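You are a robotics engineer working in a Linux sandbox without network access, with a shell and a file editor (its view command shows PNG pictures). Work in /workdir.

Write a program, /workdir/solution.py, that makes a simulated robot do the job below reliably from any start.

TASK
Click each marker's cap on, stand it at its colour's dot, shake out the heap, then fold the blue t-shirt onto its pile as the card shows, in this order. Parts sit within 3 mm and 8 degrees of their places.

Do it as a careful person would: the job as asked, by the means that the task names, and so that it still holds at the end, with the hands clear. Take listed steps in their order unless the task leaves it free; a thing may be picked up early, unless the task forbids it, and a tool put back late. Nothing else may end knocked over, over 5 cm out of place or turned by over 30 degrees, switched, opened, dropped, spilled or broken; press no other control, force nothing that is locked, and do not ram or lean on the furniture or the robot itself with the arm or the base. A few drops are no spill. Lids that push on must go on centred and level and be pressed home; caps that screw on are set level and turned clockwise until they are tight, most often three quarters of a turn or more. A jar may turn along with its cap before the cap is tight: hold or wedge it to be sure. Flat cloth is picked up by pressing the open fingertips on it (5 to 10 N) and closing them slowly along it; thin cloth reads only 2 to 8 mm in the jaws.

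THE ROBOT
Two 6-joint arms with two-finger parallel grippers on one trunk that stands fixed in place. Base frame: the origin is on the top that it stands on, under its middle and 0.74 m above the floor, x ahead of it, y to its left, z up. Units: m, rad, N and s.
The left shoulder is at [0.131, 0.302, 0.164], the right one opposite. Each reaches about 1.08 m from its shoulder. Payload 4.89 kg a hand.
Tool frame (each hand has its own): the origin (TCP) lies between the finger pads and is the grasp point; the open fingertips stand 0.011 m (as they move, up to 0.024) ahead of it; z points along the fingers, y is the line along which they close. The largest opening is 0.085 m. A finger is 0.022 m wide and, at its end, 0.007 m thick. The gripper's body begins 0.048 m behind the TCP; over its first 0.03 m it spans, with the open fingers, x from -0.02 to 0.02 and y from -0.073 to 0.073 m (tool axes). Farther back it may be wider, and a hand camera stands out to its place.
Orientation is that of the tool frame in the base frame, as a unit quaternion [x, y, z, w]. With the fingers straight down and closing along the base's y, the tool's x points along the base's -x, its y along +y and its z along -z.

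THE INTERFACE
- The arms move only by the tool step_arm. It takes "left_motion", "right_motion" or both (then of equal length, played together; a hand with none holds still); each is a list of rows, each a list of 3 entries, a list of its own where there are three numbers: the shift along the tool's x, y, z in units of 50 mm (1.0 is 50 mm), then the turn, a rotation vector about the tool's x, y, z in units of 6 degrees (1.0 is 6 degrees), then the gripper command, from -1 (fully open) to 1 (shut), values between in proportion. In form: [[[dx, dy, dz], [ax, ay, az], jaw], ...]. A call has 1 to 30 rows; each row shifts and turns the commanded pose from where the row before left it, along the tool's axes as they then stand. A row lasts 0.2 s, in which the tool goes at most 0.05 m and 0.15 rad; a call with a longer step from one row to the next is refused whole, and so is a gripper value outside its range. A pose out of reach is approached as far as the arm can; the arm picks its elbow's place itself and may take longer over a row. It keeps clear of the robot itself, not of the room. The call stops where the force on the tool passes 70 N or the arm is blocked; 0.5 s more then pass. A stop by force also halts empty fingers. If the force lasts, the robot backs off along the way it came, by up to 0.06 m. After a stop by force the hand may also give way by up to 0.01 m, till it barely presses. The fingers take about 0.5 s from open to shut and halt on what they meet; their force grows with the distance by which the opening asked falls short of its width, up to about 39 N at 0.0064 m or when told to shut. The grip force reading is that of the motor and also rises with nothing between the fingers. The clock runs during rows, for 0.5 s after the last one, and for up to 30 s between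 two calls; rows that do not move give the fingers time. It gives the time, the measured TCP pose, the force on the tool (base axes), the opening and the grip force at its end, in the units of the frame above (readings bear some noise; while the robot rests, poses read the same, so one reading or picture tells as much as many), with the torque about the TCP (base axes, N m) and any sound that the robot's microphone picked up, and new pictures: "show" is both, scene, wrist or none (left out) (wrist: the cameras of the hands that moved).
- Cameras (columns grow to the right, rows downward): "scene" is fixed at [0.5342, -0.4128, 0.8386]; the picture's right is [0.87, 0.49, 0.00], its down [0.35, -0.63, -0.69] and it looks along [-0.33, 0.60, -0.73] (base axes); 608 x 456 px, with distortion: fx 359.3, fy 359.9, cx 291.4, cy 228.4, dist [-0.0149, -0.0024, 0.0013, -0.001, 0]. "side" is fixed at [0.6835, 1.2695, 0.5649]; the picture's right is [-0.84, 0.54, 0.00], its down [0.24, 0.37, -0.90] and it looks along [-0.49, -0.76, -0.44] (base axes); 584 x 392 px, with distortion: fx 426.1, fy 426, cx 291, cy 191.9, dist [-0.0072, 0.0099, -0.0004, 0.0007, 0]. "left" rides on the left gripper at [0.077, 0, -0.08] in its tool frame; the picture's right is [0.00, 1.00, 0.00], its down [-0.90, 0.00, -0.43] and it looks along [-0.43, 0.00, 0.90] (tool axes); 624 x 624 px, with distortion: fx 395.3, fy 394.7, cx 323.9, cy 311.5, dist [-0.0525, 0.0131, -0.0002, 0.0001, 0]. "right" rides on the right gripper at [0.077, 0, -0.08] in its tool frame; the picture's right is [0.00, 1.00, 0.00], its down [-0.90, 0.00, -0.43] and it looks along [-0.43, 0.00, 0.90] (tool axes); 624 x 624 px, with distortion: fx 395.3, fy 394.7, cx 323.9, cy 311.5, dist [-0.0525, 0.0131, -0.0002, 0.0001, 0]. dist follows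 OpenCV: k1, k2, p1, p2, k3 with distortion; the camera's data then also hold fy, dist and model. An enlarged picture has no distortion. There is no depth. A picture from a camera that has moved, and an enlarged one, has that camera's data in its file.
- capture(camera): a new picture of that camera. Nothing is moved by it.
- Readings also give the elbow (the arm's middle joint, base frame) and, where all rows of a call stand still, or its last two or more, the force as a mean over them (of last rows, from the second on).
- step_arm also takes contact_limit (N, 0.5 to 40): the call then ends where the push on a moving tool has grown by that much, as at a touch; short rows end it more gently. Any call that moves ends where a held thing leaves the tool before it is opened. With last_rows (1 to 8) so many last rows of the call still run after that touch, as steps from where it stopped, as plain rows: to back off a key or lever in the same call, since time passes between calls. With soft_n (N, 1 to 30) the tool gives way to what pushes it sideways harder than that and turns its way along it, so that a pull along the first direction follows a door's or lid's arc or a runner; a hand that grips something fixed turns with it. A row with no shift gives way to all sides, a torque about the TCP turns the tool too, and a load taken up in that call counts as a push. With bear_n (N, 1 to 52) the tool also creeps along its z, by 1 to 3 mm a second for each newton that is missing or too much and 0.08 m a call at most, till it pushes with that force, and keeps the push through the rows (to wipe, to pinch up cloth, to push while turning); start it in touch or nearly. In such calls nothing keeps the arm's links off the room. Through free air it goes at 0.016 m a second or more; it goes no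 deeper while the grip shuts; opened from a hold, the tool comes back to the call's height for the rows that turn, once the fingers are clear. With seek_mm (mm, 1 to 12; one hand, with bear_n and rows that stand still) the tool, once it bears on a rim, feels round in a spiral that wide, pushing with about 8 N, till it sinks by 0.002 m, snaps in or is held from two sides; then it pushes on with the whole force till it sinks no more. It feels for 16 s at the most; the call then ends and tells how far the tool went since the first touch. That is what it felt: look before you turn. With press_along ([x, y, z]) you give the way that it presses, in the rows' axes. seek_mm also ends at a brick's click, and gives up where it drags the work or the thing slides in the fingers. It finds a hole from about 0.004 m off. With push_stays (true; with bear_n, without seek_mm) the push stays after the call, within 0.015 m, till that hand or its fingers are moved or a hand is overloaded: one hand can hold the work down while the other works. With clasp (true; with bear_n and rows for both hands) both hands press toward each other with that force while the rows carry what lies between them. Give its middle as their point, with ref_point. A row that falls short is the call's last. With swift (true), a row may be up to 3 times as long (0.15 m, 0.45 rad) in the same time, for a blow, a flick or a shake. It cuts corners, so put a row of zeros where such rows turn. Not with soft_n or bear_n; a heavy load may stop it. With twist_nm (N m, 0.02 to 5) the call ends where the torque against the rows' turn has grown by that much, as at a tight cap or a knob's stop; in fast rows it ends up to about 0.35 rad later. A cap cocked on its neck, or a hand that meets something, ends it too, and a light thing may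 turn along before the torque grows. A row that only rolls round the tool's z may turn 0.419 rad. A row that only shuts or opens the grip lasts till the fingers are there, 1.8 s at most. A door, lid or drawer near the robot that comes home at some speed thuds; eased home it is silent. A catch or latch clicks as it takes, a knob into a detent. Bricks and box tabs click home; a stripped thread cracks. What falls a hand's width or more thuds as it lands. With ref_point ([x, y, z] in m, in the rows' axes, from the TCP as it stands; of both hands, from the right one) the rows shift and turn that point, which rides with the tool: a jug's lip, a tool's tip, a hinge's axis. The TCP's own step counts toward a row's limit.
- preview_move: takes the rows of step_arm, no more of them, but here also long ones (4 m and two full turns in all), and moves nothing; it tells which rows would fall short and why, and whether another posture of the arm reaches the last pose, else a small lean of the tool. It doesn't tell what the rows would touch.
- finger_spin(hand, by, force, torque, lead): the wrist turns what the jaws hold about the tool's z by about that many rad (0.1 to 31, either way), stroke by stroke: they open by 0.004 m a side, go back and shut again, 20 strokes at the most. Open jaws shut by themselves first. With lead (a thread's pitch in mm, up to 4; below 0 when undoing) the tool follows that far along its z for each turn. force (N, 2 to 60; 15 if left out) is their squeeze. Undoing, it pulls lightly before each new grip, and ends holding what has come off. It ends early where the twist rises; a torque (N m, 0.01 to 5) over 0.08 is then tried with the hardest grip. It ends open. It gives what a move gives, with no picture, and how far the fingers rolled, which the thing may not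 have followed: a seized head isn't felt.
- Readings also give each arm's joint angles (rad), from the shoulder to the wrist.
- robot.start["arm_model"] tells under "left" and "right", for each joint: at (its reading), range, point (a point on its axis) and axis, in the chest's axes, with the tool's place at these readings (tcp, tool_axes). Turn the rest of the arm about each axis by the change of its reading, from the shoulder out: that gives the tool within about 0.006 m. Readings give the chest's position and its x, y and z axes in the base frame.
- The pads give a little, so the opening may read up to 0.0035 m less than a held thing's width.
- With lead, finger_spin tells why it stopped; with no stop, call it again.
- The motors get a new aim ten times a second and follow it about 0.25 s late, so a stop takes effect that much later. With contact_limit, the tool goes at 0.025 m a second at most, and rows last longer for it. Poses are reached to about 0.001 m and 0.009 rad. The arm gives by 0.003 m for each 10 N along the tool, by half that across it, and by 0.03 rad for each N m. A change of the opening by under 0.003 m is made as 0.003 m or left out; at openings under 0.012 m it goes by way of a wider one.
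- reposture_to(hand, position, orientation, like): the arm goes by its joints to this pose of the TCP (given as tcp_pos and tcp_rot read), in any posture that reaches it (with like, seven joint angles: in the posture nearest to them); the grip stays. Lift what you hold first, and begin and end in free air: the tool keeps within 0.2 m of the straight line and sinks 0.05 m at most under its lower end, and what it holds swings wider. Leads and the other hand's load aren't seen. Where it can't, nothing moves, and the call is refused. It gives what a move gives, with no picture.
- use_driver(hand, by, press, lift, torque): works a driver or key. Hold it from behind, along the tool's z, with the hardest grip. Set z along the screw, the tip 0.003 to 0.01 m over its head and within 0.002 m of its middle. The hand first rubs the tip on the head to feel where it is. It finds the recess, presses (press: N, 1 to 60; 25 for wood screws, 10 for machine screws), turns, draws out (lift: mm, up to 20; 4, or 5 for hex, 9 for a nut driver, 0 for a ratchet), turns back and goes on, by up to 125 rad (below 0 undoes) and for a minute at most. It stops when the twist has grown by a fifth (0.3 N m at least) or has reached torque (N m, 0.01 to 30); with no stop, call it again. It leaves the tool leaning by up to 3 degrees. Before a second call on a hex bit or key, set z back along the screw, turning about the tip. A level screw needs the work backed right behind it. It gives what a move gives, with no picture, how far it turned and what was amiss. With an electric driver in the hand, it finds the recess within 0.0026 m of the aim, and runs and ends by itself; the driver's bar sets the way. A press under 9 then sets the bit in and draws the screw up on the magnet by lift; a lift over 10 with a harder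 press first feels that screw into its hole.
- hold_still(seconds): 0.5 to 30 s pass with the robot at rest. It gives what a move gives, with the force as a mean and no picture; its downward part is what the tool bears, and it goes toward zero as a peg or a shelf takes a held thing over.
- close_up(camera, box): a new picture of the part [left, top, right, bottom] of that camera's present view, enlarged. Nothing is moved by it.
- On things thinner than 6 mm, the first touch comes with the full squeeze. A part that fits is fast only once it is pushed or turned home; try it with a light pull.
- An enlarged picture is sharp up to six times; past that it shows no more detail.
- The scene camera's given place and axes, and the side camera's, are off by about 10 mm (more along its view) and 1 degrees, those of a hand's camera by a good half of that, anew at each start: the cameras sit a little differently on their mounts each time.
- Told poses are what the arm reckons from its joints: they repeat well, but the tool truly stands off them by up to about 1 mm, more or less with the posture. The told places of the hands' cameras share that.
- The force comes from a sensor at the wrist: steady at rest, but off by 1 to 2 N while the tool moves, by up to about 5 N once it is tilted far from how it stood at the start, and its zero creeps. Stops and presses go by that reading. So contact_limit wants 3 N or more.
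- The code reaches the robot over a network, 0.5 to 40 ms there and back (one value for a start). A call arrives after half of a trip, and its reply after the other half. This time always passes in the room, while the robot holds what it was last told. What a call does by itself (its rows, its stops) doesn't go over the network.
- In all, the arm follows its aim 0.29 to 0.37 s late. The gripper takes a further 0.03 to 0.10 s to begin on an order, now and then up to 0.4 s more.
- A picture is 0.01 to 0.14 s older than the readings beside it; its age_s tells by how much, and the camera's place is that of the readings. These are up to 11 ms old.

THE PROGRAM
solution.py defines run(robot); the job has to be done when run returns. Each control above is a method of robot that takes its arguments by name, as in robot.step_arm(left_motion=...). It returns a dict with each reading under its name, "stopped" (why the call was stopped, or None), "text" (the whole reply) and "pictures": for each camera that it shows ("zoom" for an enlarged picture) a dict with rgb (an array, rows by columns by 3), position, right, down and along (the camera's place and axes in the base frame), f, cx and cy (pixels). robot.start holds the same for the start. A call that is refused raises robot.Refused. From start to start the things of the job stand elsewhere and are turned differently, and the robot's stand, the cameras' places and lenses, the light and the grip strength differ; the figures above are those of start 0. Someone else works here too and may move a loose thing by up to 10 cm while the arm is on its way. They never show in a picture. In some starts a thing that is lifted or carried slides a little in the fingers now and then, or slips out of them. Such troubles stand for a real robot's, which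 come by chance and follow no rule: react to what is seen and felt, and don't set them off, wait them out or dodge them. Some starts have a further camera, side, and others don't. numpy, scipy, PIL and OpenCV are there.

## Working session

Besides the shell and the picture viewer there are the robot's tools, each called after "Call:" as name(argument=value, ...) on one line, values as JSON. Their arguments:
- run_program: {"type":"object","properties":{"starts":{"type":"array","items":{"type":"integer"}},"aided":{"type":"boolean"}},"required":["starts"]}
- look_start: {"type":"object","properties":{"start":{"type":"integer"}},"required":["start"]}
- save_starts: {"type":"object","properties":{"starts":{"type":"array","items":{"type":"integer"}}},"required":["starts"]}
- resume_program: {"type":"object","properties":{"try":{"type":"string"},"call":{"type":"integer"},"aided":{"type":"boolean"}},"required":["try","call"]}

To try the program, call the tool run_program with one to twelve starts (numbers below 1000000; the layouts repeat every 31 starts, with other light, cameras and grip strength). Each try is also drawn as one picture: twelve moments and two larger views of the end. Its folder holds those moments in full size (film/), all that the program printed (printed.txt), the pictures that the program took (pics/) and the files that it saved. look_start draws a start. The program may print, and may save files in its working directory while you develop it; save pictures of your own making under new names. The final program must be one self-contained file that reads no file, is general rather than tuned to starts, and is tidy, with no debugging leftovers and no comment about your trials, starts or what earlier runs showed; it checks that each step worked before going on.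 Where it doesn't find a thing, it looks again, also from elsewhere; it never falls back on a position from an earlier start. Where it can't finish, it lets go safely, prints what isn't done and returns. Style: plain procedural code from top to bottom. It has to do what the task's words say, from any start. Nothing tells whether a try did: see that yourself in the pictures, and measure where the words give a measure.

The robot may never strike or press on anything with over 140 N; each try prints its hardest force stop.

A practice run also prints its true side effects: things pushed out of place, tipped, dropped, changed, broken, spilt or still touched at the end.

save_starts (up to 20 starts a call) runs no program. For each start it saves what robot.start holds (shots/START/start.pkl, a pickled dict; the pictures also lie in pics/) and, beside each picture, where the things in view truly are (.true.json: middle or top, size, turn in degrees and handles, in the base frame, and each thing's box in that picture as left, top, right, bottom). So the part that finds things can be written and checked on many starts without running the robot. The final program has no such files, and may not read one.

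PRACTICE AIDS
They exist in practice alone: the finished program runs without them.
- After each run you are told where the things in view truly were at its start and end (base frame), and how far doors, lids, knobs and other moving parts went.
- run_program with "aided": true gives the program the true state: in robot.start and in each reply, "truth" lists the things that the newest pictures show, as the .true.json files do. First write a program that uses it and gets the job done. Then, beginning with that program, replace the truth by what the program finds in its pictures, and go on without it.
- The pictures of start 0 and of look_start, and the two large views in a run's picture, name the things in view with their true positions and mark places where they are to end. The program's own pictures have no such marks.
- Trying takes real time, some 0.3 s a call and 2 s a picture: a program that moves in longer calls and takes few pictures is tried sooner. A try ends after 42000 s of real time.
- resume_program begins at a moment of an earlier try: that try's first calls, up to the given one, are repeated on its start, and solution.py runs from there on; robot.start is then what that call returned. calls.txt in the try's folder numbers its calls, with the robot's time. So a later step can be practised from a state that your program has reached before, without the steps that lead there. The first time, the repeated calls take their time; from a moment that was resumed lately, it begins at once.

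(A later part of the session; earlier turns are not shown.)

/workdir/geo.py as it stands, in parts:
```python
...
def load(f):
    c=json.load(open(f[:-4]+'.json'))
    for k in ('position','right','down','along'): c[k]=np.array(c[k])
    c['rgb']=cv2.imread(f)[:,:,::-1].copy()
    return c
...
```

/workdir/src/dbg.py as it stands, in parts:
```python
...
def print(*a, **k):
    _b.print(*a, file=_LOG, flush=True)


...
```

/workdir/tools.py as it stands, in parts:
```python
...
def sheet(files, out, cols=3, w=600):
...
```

```bash
cd /workdir && ONLY=pile python all.py 064 065; python - <<'EOF'
import cv2,numpy as np,pickle,glob
a=cv2.imread('/workdir/tmp/a.png'); L=[]
for r in ('064','065'):
    x=cv2.imread(f'/workdir/runs/{r}_start0/sheet.png')[:260,:1040]
    d=pickle.load(open(glob.glob(f'/workdir/runs/{r}_start0/v*lifted.pkl')[0],'rb'))
    L.append(np.hstack([x]+[cv2.resize(v['rgb'][:,:,::-1],(260,260),interpolation=cv2.INTER_AREA) for v in d['views']]))
L+=[a]
w=max(x.shape[1] for x in L); cv2.imwrite('/workdir/tmp/a.png',np.vstack([np.pad(x,((0,0),(0,w-x.shape[1]),(0,0))) for x in L]))
EOF
grep -hv leans runs/06[45]*/log.txt | cut -c1-300
```

```text
[took] t=240.8 wall=319 | l [0.265, 0.4, 0.031] F[1.4, -0.3, 2.0] w0.0384 | r [0.313, 0.25, 0.032] F[0.9, 0.1, 2.6] w0.0384
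[took] t=247.6 wall=446 | l [0.266, 0.402, 0.032] F[3.3, 1.8, 12.0] w0.0037 | r [0.314, 0.251, 0.031] F[1.6, 0.2, 10.7] w0.0076
pinch left [0.269 0.405 0.007] [127.  27.] y [0.786 0.598 0.159] right [0.319 0.248 0.006] [287. -15.] y [-0.944 -0.284 -0.167] cost 17
[lifted] t=249.7 wall=481 | l [0.334, 0.426, 0.16] F[-0.2, 0.0, -0.5] w0.0032 | r [0.383, 0.273, 0.16] F[0.1, 0.9, 0.0] w0.0064
   truth lifted {'corners': [[0.526, 0.318, 0.048], [0.394, 0.476, 0.005], [0.245, 0.375, 0.024], [0.389, 0.253, 0.133]], 'top_z': 0.163, 'own_corners': [[0.373, 0.449, 0.012], [0.324, 0.428, 0.085], [0.414, 0.328, 0.026], [0.35, 0.382, 0.017]], 'lies_open': 0.21, 'neck': [0.309, 0.434, 0.002]}
[pile] t=282.0 wall=685 | l [-0.101, 0.898, 0.303] F[0.1, 0.1, -0.7] w0.0849 | r [0.394, -0.172, 0.162] F[-0.3, 1.3, 1.5] w0.0851
   truth pile {'corners': [[0.536, -0.039, 0.017], [0.441, 0.203, 0.063], [0.243, 0.187, 0.055], [0.292, -0.053, 0.051]], 'top_z': 0.093, 'own_corners': [[0.32, -0.028, 0.081], [0.269, 0.131, 0.062], [0.436, 0.018, 0.055], [0.487, -0.002, 0.002]], 'lies_open': 0.34, 'neck': [0.397, -0.046, 0.048]}
[pat] t=288.1 wall=695 | l [-0.101, 0.898, 0.303] F[0.1, 0.1, -0.4] w0.0849 | r [0.29, 0.031, 0.082] F[-0.1, 1.1, 1.2] w0.0453
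[pat] t=290.3 wall=711 | l [-0.101, 0.898, 0.303] F[-0.2, 0.0, -0.7] w0.0849 | r [0.339, 0.031, 0.081] F[0.3, 0.1, 0.5] w0.0453
[pat] t=292.6 wall=723 | l [-0.101, 0.898, 0.303] F[-0.1, 0.1, -0.3] w0.0849 | r [0.39, 0.031, 0.082] F[0.1, 0.2, 2.4] w0.0455
[pat] t=294.8 wall=748 | l [-0.101, 0.898, 0.303] F[0.2, 0.2, -0.6] w0.0849 | r [0.44, 0.031, 0.083] F[-0.1, 0.0, 4.4] w0.0455
[pat] t=297.2 wall=771 | l [-0.101, 0.898, 0.303] F[-0.1, 0.1, -0.6] w0.0849 | r [0.44, 0.132, 0.083] F[-0.8, 0.6, 4.4] w0.0455
[pat] t=299.4 wall=791 | l [-0.101, 0.898, 0.303] F[0.2, 0.1, -0.4] w0.0849 | r [0.39, 0.131, 0.083] F[-0.3, 0.4, 0.8] w0.0453
[pat] t=301.7 wall=804 | l [-0.101, 0.898, 0.303] F[0.3, 0.2, -0.5] w0.0849 | r [0.34, 0.131, 0.082] F[-0.1, 0.1, 1.3] w0.0453
[pat] t=303.9 wall=820 | l [-0.101, 0.898, 0.303] F[0.0, -0.1, -0.3] w0.0849 | r [0.289, 0.132, 0.082] F[0.6, -0.3, 0.7] w0.0453
[pile] t=309.6 wall=836 | l [-0.1, 0.9, 0.3] F[0.4, -0.1, 0.3] w0.0849 | r [0.394, -0.171, 0.162] F[0.4, 1.0, 1.7] w0.0851
   truth pile {'corners': [[0.536, -0.04, 0.017], [0.442, 0.205, 0.055], [0.241, 0.187, 0.05], [0.293, -0.053, 0.051]], 'top_z': 0.089, 'own_corners': [[0.321, -0.027, 0.08], [0.266, 0.133, 0.058], [0.436, 0.018, 0.055], [0.487, -0.002, 0.002]], 'lies_open': 0.34, 'neck': [0.396, -0.046, 0.047]}
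[took] t=239.8 wall=42 | l [0.271, 0.402, 0.031] F[1.1, 0.2, 0.2] w0.0465 | r [0.319, 0.251, 0.033] F[0.5, 0.7, 1.7] w0.0460
[took] t=247.7 wall=195 | l [0.272, 0.404, 0.032] F[2.5, 2.3, 11.8] w0.0071 | r [0.32, 0.254, 0.031] F[2.3, 1.0, 11.2] w0.0071
pinch left [0.274 0.407 0.006] [127.  27.] y [0.794 0.594 0.134] right [0.325 0.251 0.006] [287. -15.] y [-0.947 -0.289 -0.14 ] cost 17
[lifted] t=249.8 wall=235 | l [0.338, 0.428, 0.158] F[-0.3, 0.0, -0.6] w0.0064 | r [0.389, 0.274, 0.16] F[0.3, 0.8, 0.2] w0.0064
   truth lifted {'corners': [[0.51, 0.304, 0.035], [0.399, 0.484, 0.005], [0.285, 0.45, 0.091], [0.388, 0.255, 0.13]], 'top_z': 0.169, 'own_corners': [[0.376, 0.462, 0.015], [0.327, 0.426, 0.092], [0.408, 0.338, 0.043], [0.374, 0.409, 0.072]], 'lies_open': 0.17, 'neck': [0.324, 0.459, 0.048]}
[pile] t=283.5 wall=469 | l [-0.1, 0.899, 0.298] F[0.3, 0.1, -0.6] w0.0851 | r [0.395, -0.171, 0.161] F[-0.3, 0.9, 1.8] w0.0851
   truth pile {'corners': [[0.457, -0.035, 0.049], [0.461, 0.201, 0.068], [0.243, 0.191, 0.04], [0.243, -0.037, 0.044]], 'top_z': 0.086, 'own_corners': [[0.243, -0.027, 0.048], [0.273, 0.148, 0.069], [0.393, 0.086, 0.055], [0.366, 0.038, 0.051]], 'lies_open': 0.33, 'neck': [0.251, 0.084, 0.057]}
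```

View /workdir/tmp/a.png

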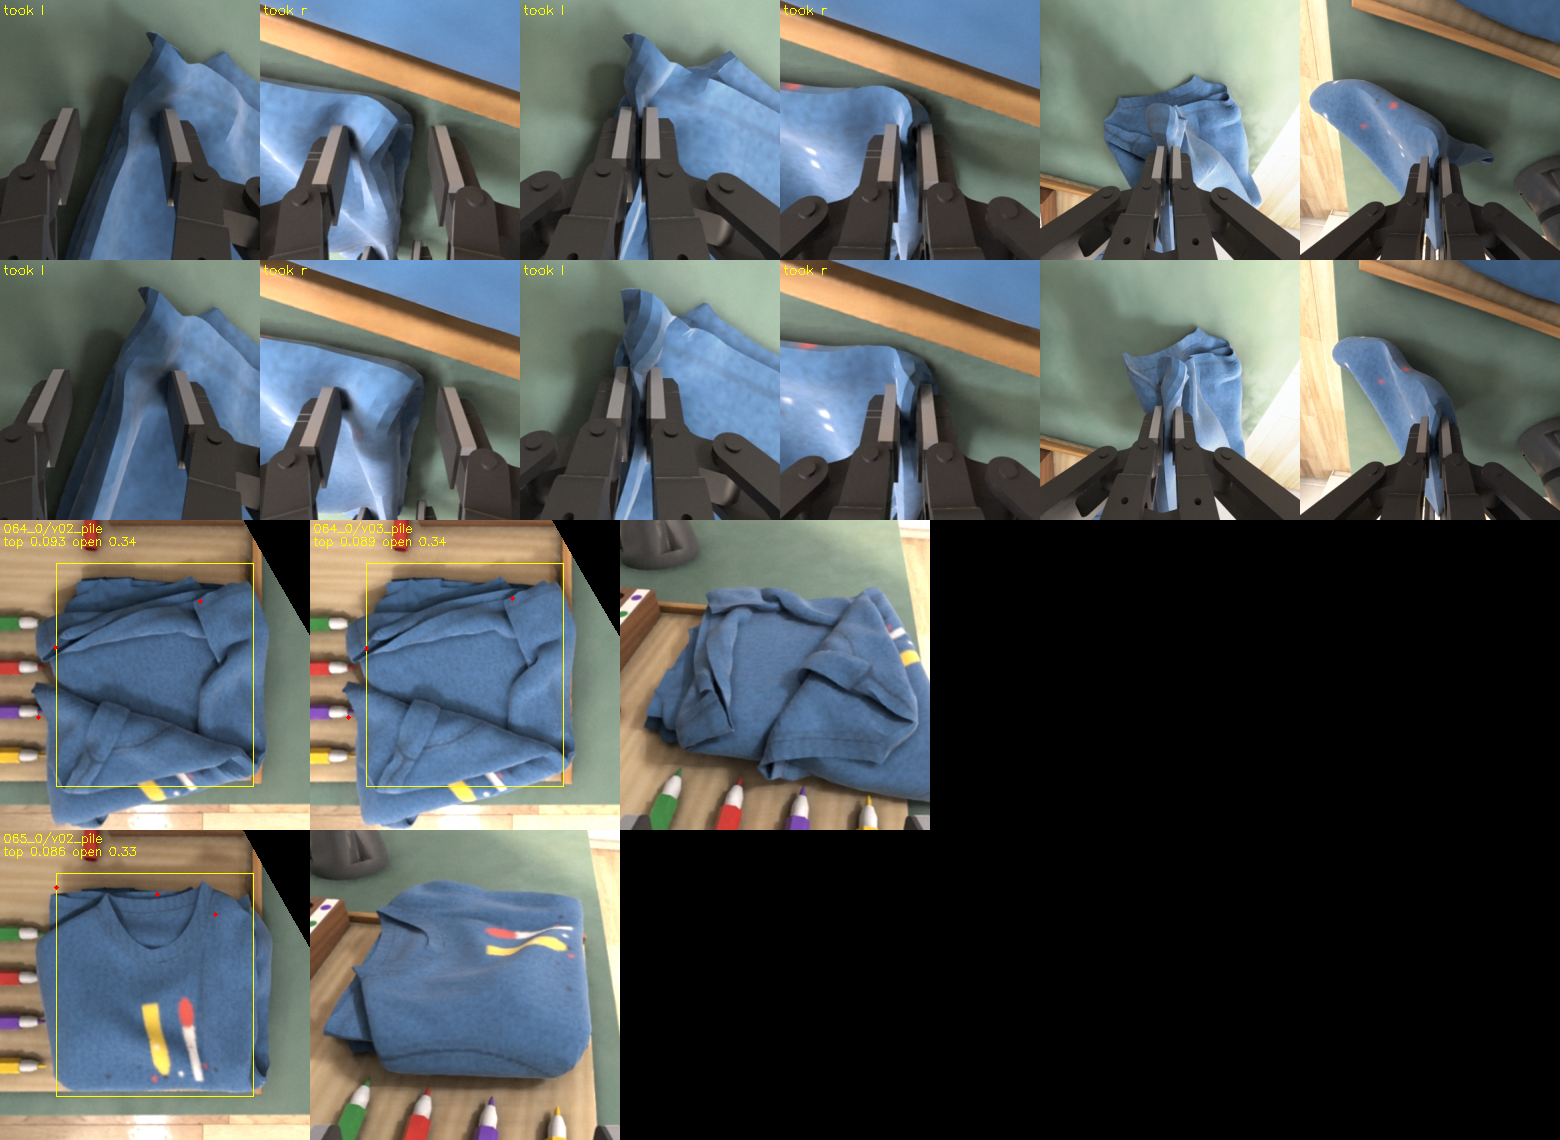

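```bash
cd /workdir && python - <<'EOF'
import pickle,glob,numpy as np,json
np.set_printoptions(precision=3,suppress=True,linewidth=220)
for k in range(31):
    T={}
    for f in glob.glob(f'shots/{k}/pics/*.true.json'):
        j=json.load(open(f)); j=j if isinstance(j,list) else j['things']
        for t in j: T[t['name']+(str(round(t['centre'][2],2)) if 'folded' in t['name'] else '')]=t
    b=T['class board']; s=np.array(b['centre'][:2])-[0.285,-0.002]; h=T['blue t-shirt']; P=[t for n,t in sorted(T.items()) if 'folded' in n]
    print(k,s,b['yaw'],'heap',np.array(h['centre'][:2])-s,'H0',np.array(h['own_corners'][0][:2])-h['centre'][:2],'neck',np.array(h['neck'][:2])-h['centre'][:2],h['top_z'],'pile',*[f"{np.array(p['centre'])-np.r_[s,0]}{p['yaw']:.0f}" for p in P],P[-1]['size'])
EOF
cat fake.py dry2.py
```

```text
0 [0. 0.] 90.0 heap [0.051 0.949] H0 [-0.02  -0.079] neck [0.069 0.08 ] 0.088 pile [0.342 0.076 0.019]89 [0.35  0.081 0.04 ]91 [0.215, 0.244, 0.021]
1 [0. 0.] 90.0 heap [0.052 0.956] H0 [-0.015 -0.079] neck [0.064 0.085] 0.088 pile [0.342 0.076 0.019]89 [0.35  0.081 0.04 ]91 [0.215, 0.244, 0.021]
2 [0.05 0.05] 90.0 heap [0.06  0.962] H0 [-0.008 -0.08 ] neck [0.058 0.09 ] 0.088 pile [0.342 0.076 0.019]89 [0.35  0.081 0.04 ]91 [0.215, 0.244, 0.021]
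3 [0.05 0.05] 90.0 heap [0.021 0.956] H0 [-0.013 -0.08 ] neck [0.062 0.086] 0.088 pile [0.342 0.076 0.019]89 [0.35  0.081 0.04 ]91 [0.215, 0.244, 0.021]
4 [0.  0.1] 90.0 heap [-0.03   0.929] H0 [-0.006 -0.081] neck [0.054 0.091] 0.088 pile [0.342 0.076 0.019]89 [0.35  0.081 0.04 ]91 [0.215, 0.244, 0.021]
5 [0. 0.] 90.0 heap [-0.022  0.94 ] H0 [-0.008 -0.08 ] neck [0.058 0.09 ] 0.088 pile [0.342 0.076 0.019]89 [0.35  0.081 0.04 ]91 [0.215, 0.244, 0.021]
6 [0. 0.] 90.0 heap [0.004 0.951] H0 [ 0.003 -0.081] neck [0.044 0.097] 0.088 pile [0.342 0.076 0.019]89 [0.35  0.081 0.04 ]91 [0.215, 0.244, 0.021]
7 [0. 0.] 90.0 heap [0.072 0.946] H0 [-0.006 -0.081] neck [0.054 0.091] 0.088 pile [0.342 0.076 0.019]89 [0.35  0.081 0.04 ]91 [0.215, 0.244, 0.021]
8 [0.  0.1] 90.0 heap [-0.023  0.949] H0 [-0.009 -0.08 ] neck [0.058 0.09 ] 0.088 pile [0.342 0.076 0.019]89 [0.35  0.081 0.04 ]91 [0.215, 0.244, 0.021]
9 [0.  0.1] 90.0 heap [-0.003  0.951] H0 [-0.002 -0.08 ] neck [0.049 0.095] 0.088 pile [0.342 0.076 0.019]89 [0.35  0.081 0.04 ]91 [0.215, 0.244, 0.021]
10 [0.  0.1] 90.0 heap [-0.029  0.959] H0 [-0.002 -0.081] neck [0.05  0.093] 0.088 pile [0.342 0.076 0.019]89 [0.35  0.081 0.04 ]91 [0.215, 0.244, 0.021]
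11 [0.  0.1] 90.0 heap [0.059 0.955] H0 [ 0.004 -0.081] neck [0.043 0.097] 0.088 pile [0.342 0.076 0.019]89 [0.35  0.081 0.04 ]91 [0.215, 0.244, 0.021]
12 [0.05 0.05] 90.0 heap [-0.003  0.941] H0 [-0.013 -0.08 ] neck [0.062 0.086] 0.088 pile [0.342 0.076 0.019]89 [0.35  0.081 0.04 ]91 [0.215, 0.244, 0.021]
13 [ 0.  -0.1] 90.0 heap [0.022 0.957] H0 [-0.006 -0.081] neck [0.054 0.091] 0.088 pile [0.342 0.076 0.019]89 [0.35  0.081 0.04 ]91 [0.215, 0.244, 0.021]
14 [ 0.  -0.1] 90.0 heap [-0.017  0.96 ] H0 [-0.007 -0.08 ] neck [0.056 0.09 ] 0.088 pile [0.342 0.076 0.019]89 [0.35  0.081 0.04 ]91 [0.215, 0.244, 0.021]
15 [0. 0.] 90.0 heap [0.066 0.956] H0 [-0.003 -0.081] neck [0.051 0.093] 0.088 pile [0.342 0.076 0.019]89 [0.35  0.081 0.04 ]91 [0.215, 0.244, 0.021]
16 [0. 0.] 90.0 heap [-0.013  0.93 ] H0 [-0.003 -0.081] neck [0.05  0.093] 0.088 pile [0.342 0.076 0.019]89 [0.35  0.081 0.04 ]91 [0.215, 0.244, 0.021]
17 [0. 0.] 90.0 heap [0.042 0.949] H0 [-0.019 -0.079] neck [0.068 0.081] 0.087 pile [0.342 0.076 0.019]89 [0.35  0.081 0.04 ]91 [0.215, 0.244, 0.021]
18 [0. 0.] 90.0 heap [0.014 0.958] H0 [-0.006 -0.081] neck [0.054 0.091] 0.088 pile [0.342 0.076 0.019]89 [0.35  0.081 0.04 ]91 [0.215, 0.244, 0.021]
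19 [0.  0.1] 90.0 heap [0.072 0.936] H0 [-0.002 -0.08 ] neck [0.049 0.095] 0.087 pile [0.342 0.076 0.019]89 [0.35  0.081 0.04 ]91 [0.215, 0.244, 0.021]
20 [0. 0.] 90.0 heap [0.022 0.947] H0 [-0.023 -0.077] neck [0.073 0.077] 0.087 pile [0.342 0.076 0.019]89 [0.35  0.081 0.04 ]91 [0.215, 0.244, 0.021]
21 [ 0.  -0.1] 90.0 heap [0.068 0.951] H0 [-0.004 -0.081] neck [0.051 0.093] 0.088 pile [0.342 0.076 0.019]89 [0.35  0.081 0.04 ]91 [0.215, 0.244, 0.021]
22 [0.  0.1] 90.0 heap [0.002 0.95 ] H0 [-0.016 -0.079] neck [0.066 0.084] 0.088 pile [0.342 0.076 0.019]89 [0.35  0.081 0.04 ]91 [0.215, 0.244, 0.021]
23 [0.  0.1] 90.0 heap [0.017 0.954] H0 [-0.013 -0.08 ] neck [0.062 0.086] 0.088 pile [0.342 0.076 0.019]89 [0.35  0.081 0.04 ]91 [0.215, 0.244, 0.021]
24 [0.05 0.05] 90.0 heap [-0.     0.947] H0 [-0.012 -0.08 ] neck [0.06  0.087] 0.088 pile [0.342 0.076 0.019]89 [0.35  0.081 0.04 ]91 [0.215, 0.244, 0.021]
25 [ 0.  -0.1] 90.0 heap [0.058 0.938] H0 [-0.011 -0.08 ] neck [0.059 0.087] 0.088 pile [0.342 0.076 0.019]89 [0.35  0.081 0.04 ]91 [0.215, 0.244, 0.021]
26 [0.  0.1] 90.0 heap [0.017 0.956] H0 [ 0.001 -0.081] neck [0.047 0.096] 0.088 pile [0.342 0.076 0.019]89 [0.35  0.081 0.04 ]91 [0.215, 0.244, 0.021]
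27 [0.  0.1] 90.0 heap [0.07  0.942] H0 [ 0.001 -0.081] neck [0.048 0.095] 0.088 pile [0.342 0.076 0.019]89 [0.35  0.081 0.04 ]91 [0.215, 0.244, 0.021]
28 [0. 0.] 90.0 heap [-0.019  0.942] H0 [-0.011 -0.08 ] neck [0.059 0.087] 0.087 pile [0.342 0.076 0.019]89 [0.35  0.081 0.04 ]91 [0.215, 0.244, 0.021]
29 [ 0.   -0.05] 90.0 heap [0.07  0.962] H0 [-0.001 -0.08 ] neck [0.049 0.095] 0.088 pile [0.342 0.076 0.019]89 [0.35  0.081 0.04 ]91 [0.215, 0.244, 0.021]
30 [0. 0.] 90.0 heap [0.057 0.948] H0 [-0.008 -0.08 ] neck [0.056 0.09 ] 0.088 pile [0.342 0.076 0.019]89 [0.35  0.081 0.04 ]91 [0.215, 0.244, 0.021]
import pickle, json, glob, numpy as np, math
from scipy.spatial.transform import Rotation as Rot
class Fake:
    """kinematic dry run"""
    class Refused(Exception): pass
    def __init__(s,n=0,G=None):
        s.start=pickle.load(open(f'shots/{n}/start.pkl','rb')); s.G=G
        T={}
        for f in glob.glob(f'shots/{n}/pics/*.true.json'):
            for t in json.load(open(f))['things']: T[t['name']+str(t['centre'])]=t
        s.start['truth']=list(T.values())
        s.r=dict(s.start); s.n=0; s.hook=None; s.thick=0.0188
    def step_arm(s,left_motion=None,right_motion=None,swift=False,**kw):
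        r=dict(s.r); s.n+=1; G=s.G
        M={h:m for h,m in (('left',left_motion),('right',right_motion)) if m}
        n=len(list(M.values())[0]); assert n<=30 and all(len(m)==n for m in M.values())
        P={h:np.array(r[h+'_tcp_pos'],float) for h in ('left','right')}; R={h:Rot.from_quat(r[h+'_tcp_rot']).as_matrix() for h in P}
        worst={}
        if kw.get('contact_limit')==3 and len(M)==2: n=min(n,14)
        for k in range(n):
            for h in M:
                d,a,j=M[h][k]; m=3 if swift else 1
                assert np.linalg.norm(d)<=1.0001*m,(d,)
                assert np.linalg.norm(a)*math.radians(6)<=0.1501*m or (abs(a[0])+abs(a[1])<1e-6 and abs(a[2])*math.radians(6)<0.419),(a,)
                old=G['arm'](h,P[h],R[h])[0]
                P[h]=P[h]+R[h]@np.array(d)*0.05; R[h]=R[h]@Rot.from_rotvec(np.array(a)*math.radians(6)).as_matrix()
                if abs(G['arm'](h,P[h],R[h])[0]-old)>1: print('!! roll wrap',s.n,h,k)
                r[h+'_gripper_width']=max(s.thick,(1-j)/2*0.085)
            for h in M:
                o=G['OTHER'][h]
                for key,v in dict(gaps=G['gaps'](*G['arm'](h,P[h],R[h])[1:]),other=G['apart'](G['arm'](h,P[h],R[h])[2],G['arm'](o,P[o],R[o])[2])).items():
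                    if v<worst.get((h,key),(0.004,))[0]: worst[(h,key)]=(round(float(v),3),k)
        for h in M:
            r[h+'_tcp_pos']=P[h].round(4).tolist(); r[h+'_tcp_rot']=Rot.from_matrix(R[h]).as_quat().tolist()
        if worst: print(f'!! call {s.n} ({n} rows) close',worst,{h:P[h].round(2).tolist() for h in M})
        r['time']=round(r['time']+0.2*n+0.5,1); r['stopped']='touch' if kw.get('contact_limit')==3 and len(M)==2 else None; r['text']='click'; s.r=r
        return r
    def hold_still(s,seconds):
        s.r=dict(s.r); s.r['time']+=seconds; return s.r
    def capture(s,camera):
        camera=camera
        return dict(pictures={camera:s.start["pictures"]["left"]},truth=s.start['truth'],stopped=None)
    def close_up(s,camera,box):
        return dict(pictures={'zoom':s.start['pictures'][camera]},stopped=None)
"""kinematic dry run of the cloth steps with drawn maps"""
import sys, os, numpy as np, traceback, cv2
from fake import Fake
np.set_printoptions(precision=3,suppress=True,linewidth=200)
for n in sys.argv[1:]:
    os.environ['START']=n
    G={}
    exec(open('solution.py').read(),G)
    f=Fake(int(n)%31,G); f.thick=0.003
    tags=[]
    G['keep']=lambda tag,views: tags.append(tag)
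    G['film']=lambda *a: None
    G['say']=lambda t='': print('!!',t) if t.startswith('pinch') else None
    G['print']=lambda *a: print('!!',*a)
    def cloth_map(views,z,G=G,tags=tags):
        S=G['S']; sh=S['shift']; tag=tags[-1]; H=G['HALF_SHIRT']; full=np.vstack([H,(H*[1,-1])[::-1]]); lie=G['best_lie']()
        if tag=='heap': poly=np.array([(-.04,.87),(.14,.92),(.13,1.04),(-0.02,1.01)])+sh[:2]
        elif tag=='tail': poly=np.array([(.47,.05),(.4,.3),(.25,.3),(.38,.04)])+[sh[0],max(.31,.31+sh[1])]
        else:
            if tag=='diag': lie=np.array([.174+sh[0]+.27*max(sh[1],0),max(.29,.27+sh[1])+.03,1.36+max(sh[1],0)]); full=np.vstack([H[1:],(H*[1,-1])[:4:-1]])
            if tag=='one': full=np.clip(full,[-1,-.1],[1,1])
            if tag=='strip': full=np.clip(full,[-1,-.1],[1,.1])
            if tag=='half':
                full=np.clip(full,[.235,-.1],[1,.1]); lie=np.r_[G['on_shirt'](lie,-0.235-(lie[1]-sh[1]-0.273)/np.sin(lie[2]),0)[:2],lie[2]]
            poly=G['on_shirt'](lie,*full.T)[:,:2]
        body=np.zeros(G['CELLS'],np.uint8); cv2.fillPoly(body,[((poly-G['CORNER'])/0.002)[:,::-1].round().astype(np.int32)],1); body=body>0
        nd=G['ndimage']
        return dict(rgb=np.zeros((*body.shape,3),np.uint8),seen=np.ones_like(body),body=body,points=G['CORNER']+0.002*np.argwhere(body),outside=np.where(body,.5-nd.distance_transform_edt(body),nd.distance_transform_edt(~body)-.5)*.002)
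    G['cloth_map']=cloth_map
    def hl(G=G):
        G['approach']({"right": G['lookout']("right", G['at'](G['tip_of']('left'), 0.3), 0.5, (90, 75, 105), None, (80, 70, 60))}); return 0.38
    G['hanging_length']=hl
    print('!! start',n)
    G['run'](f)
    print('!! time',f.r['time'])
```

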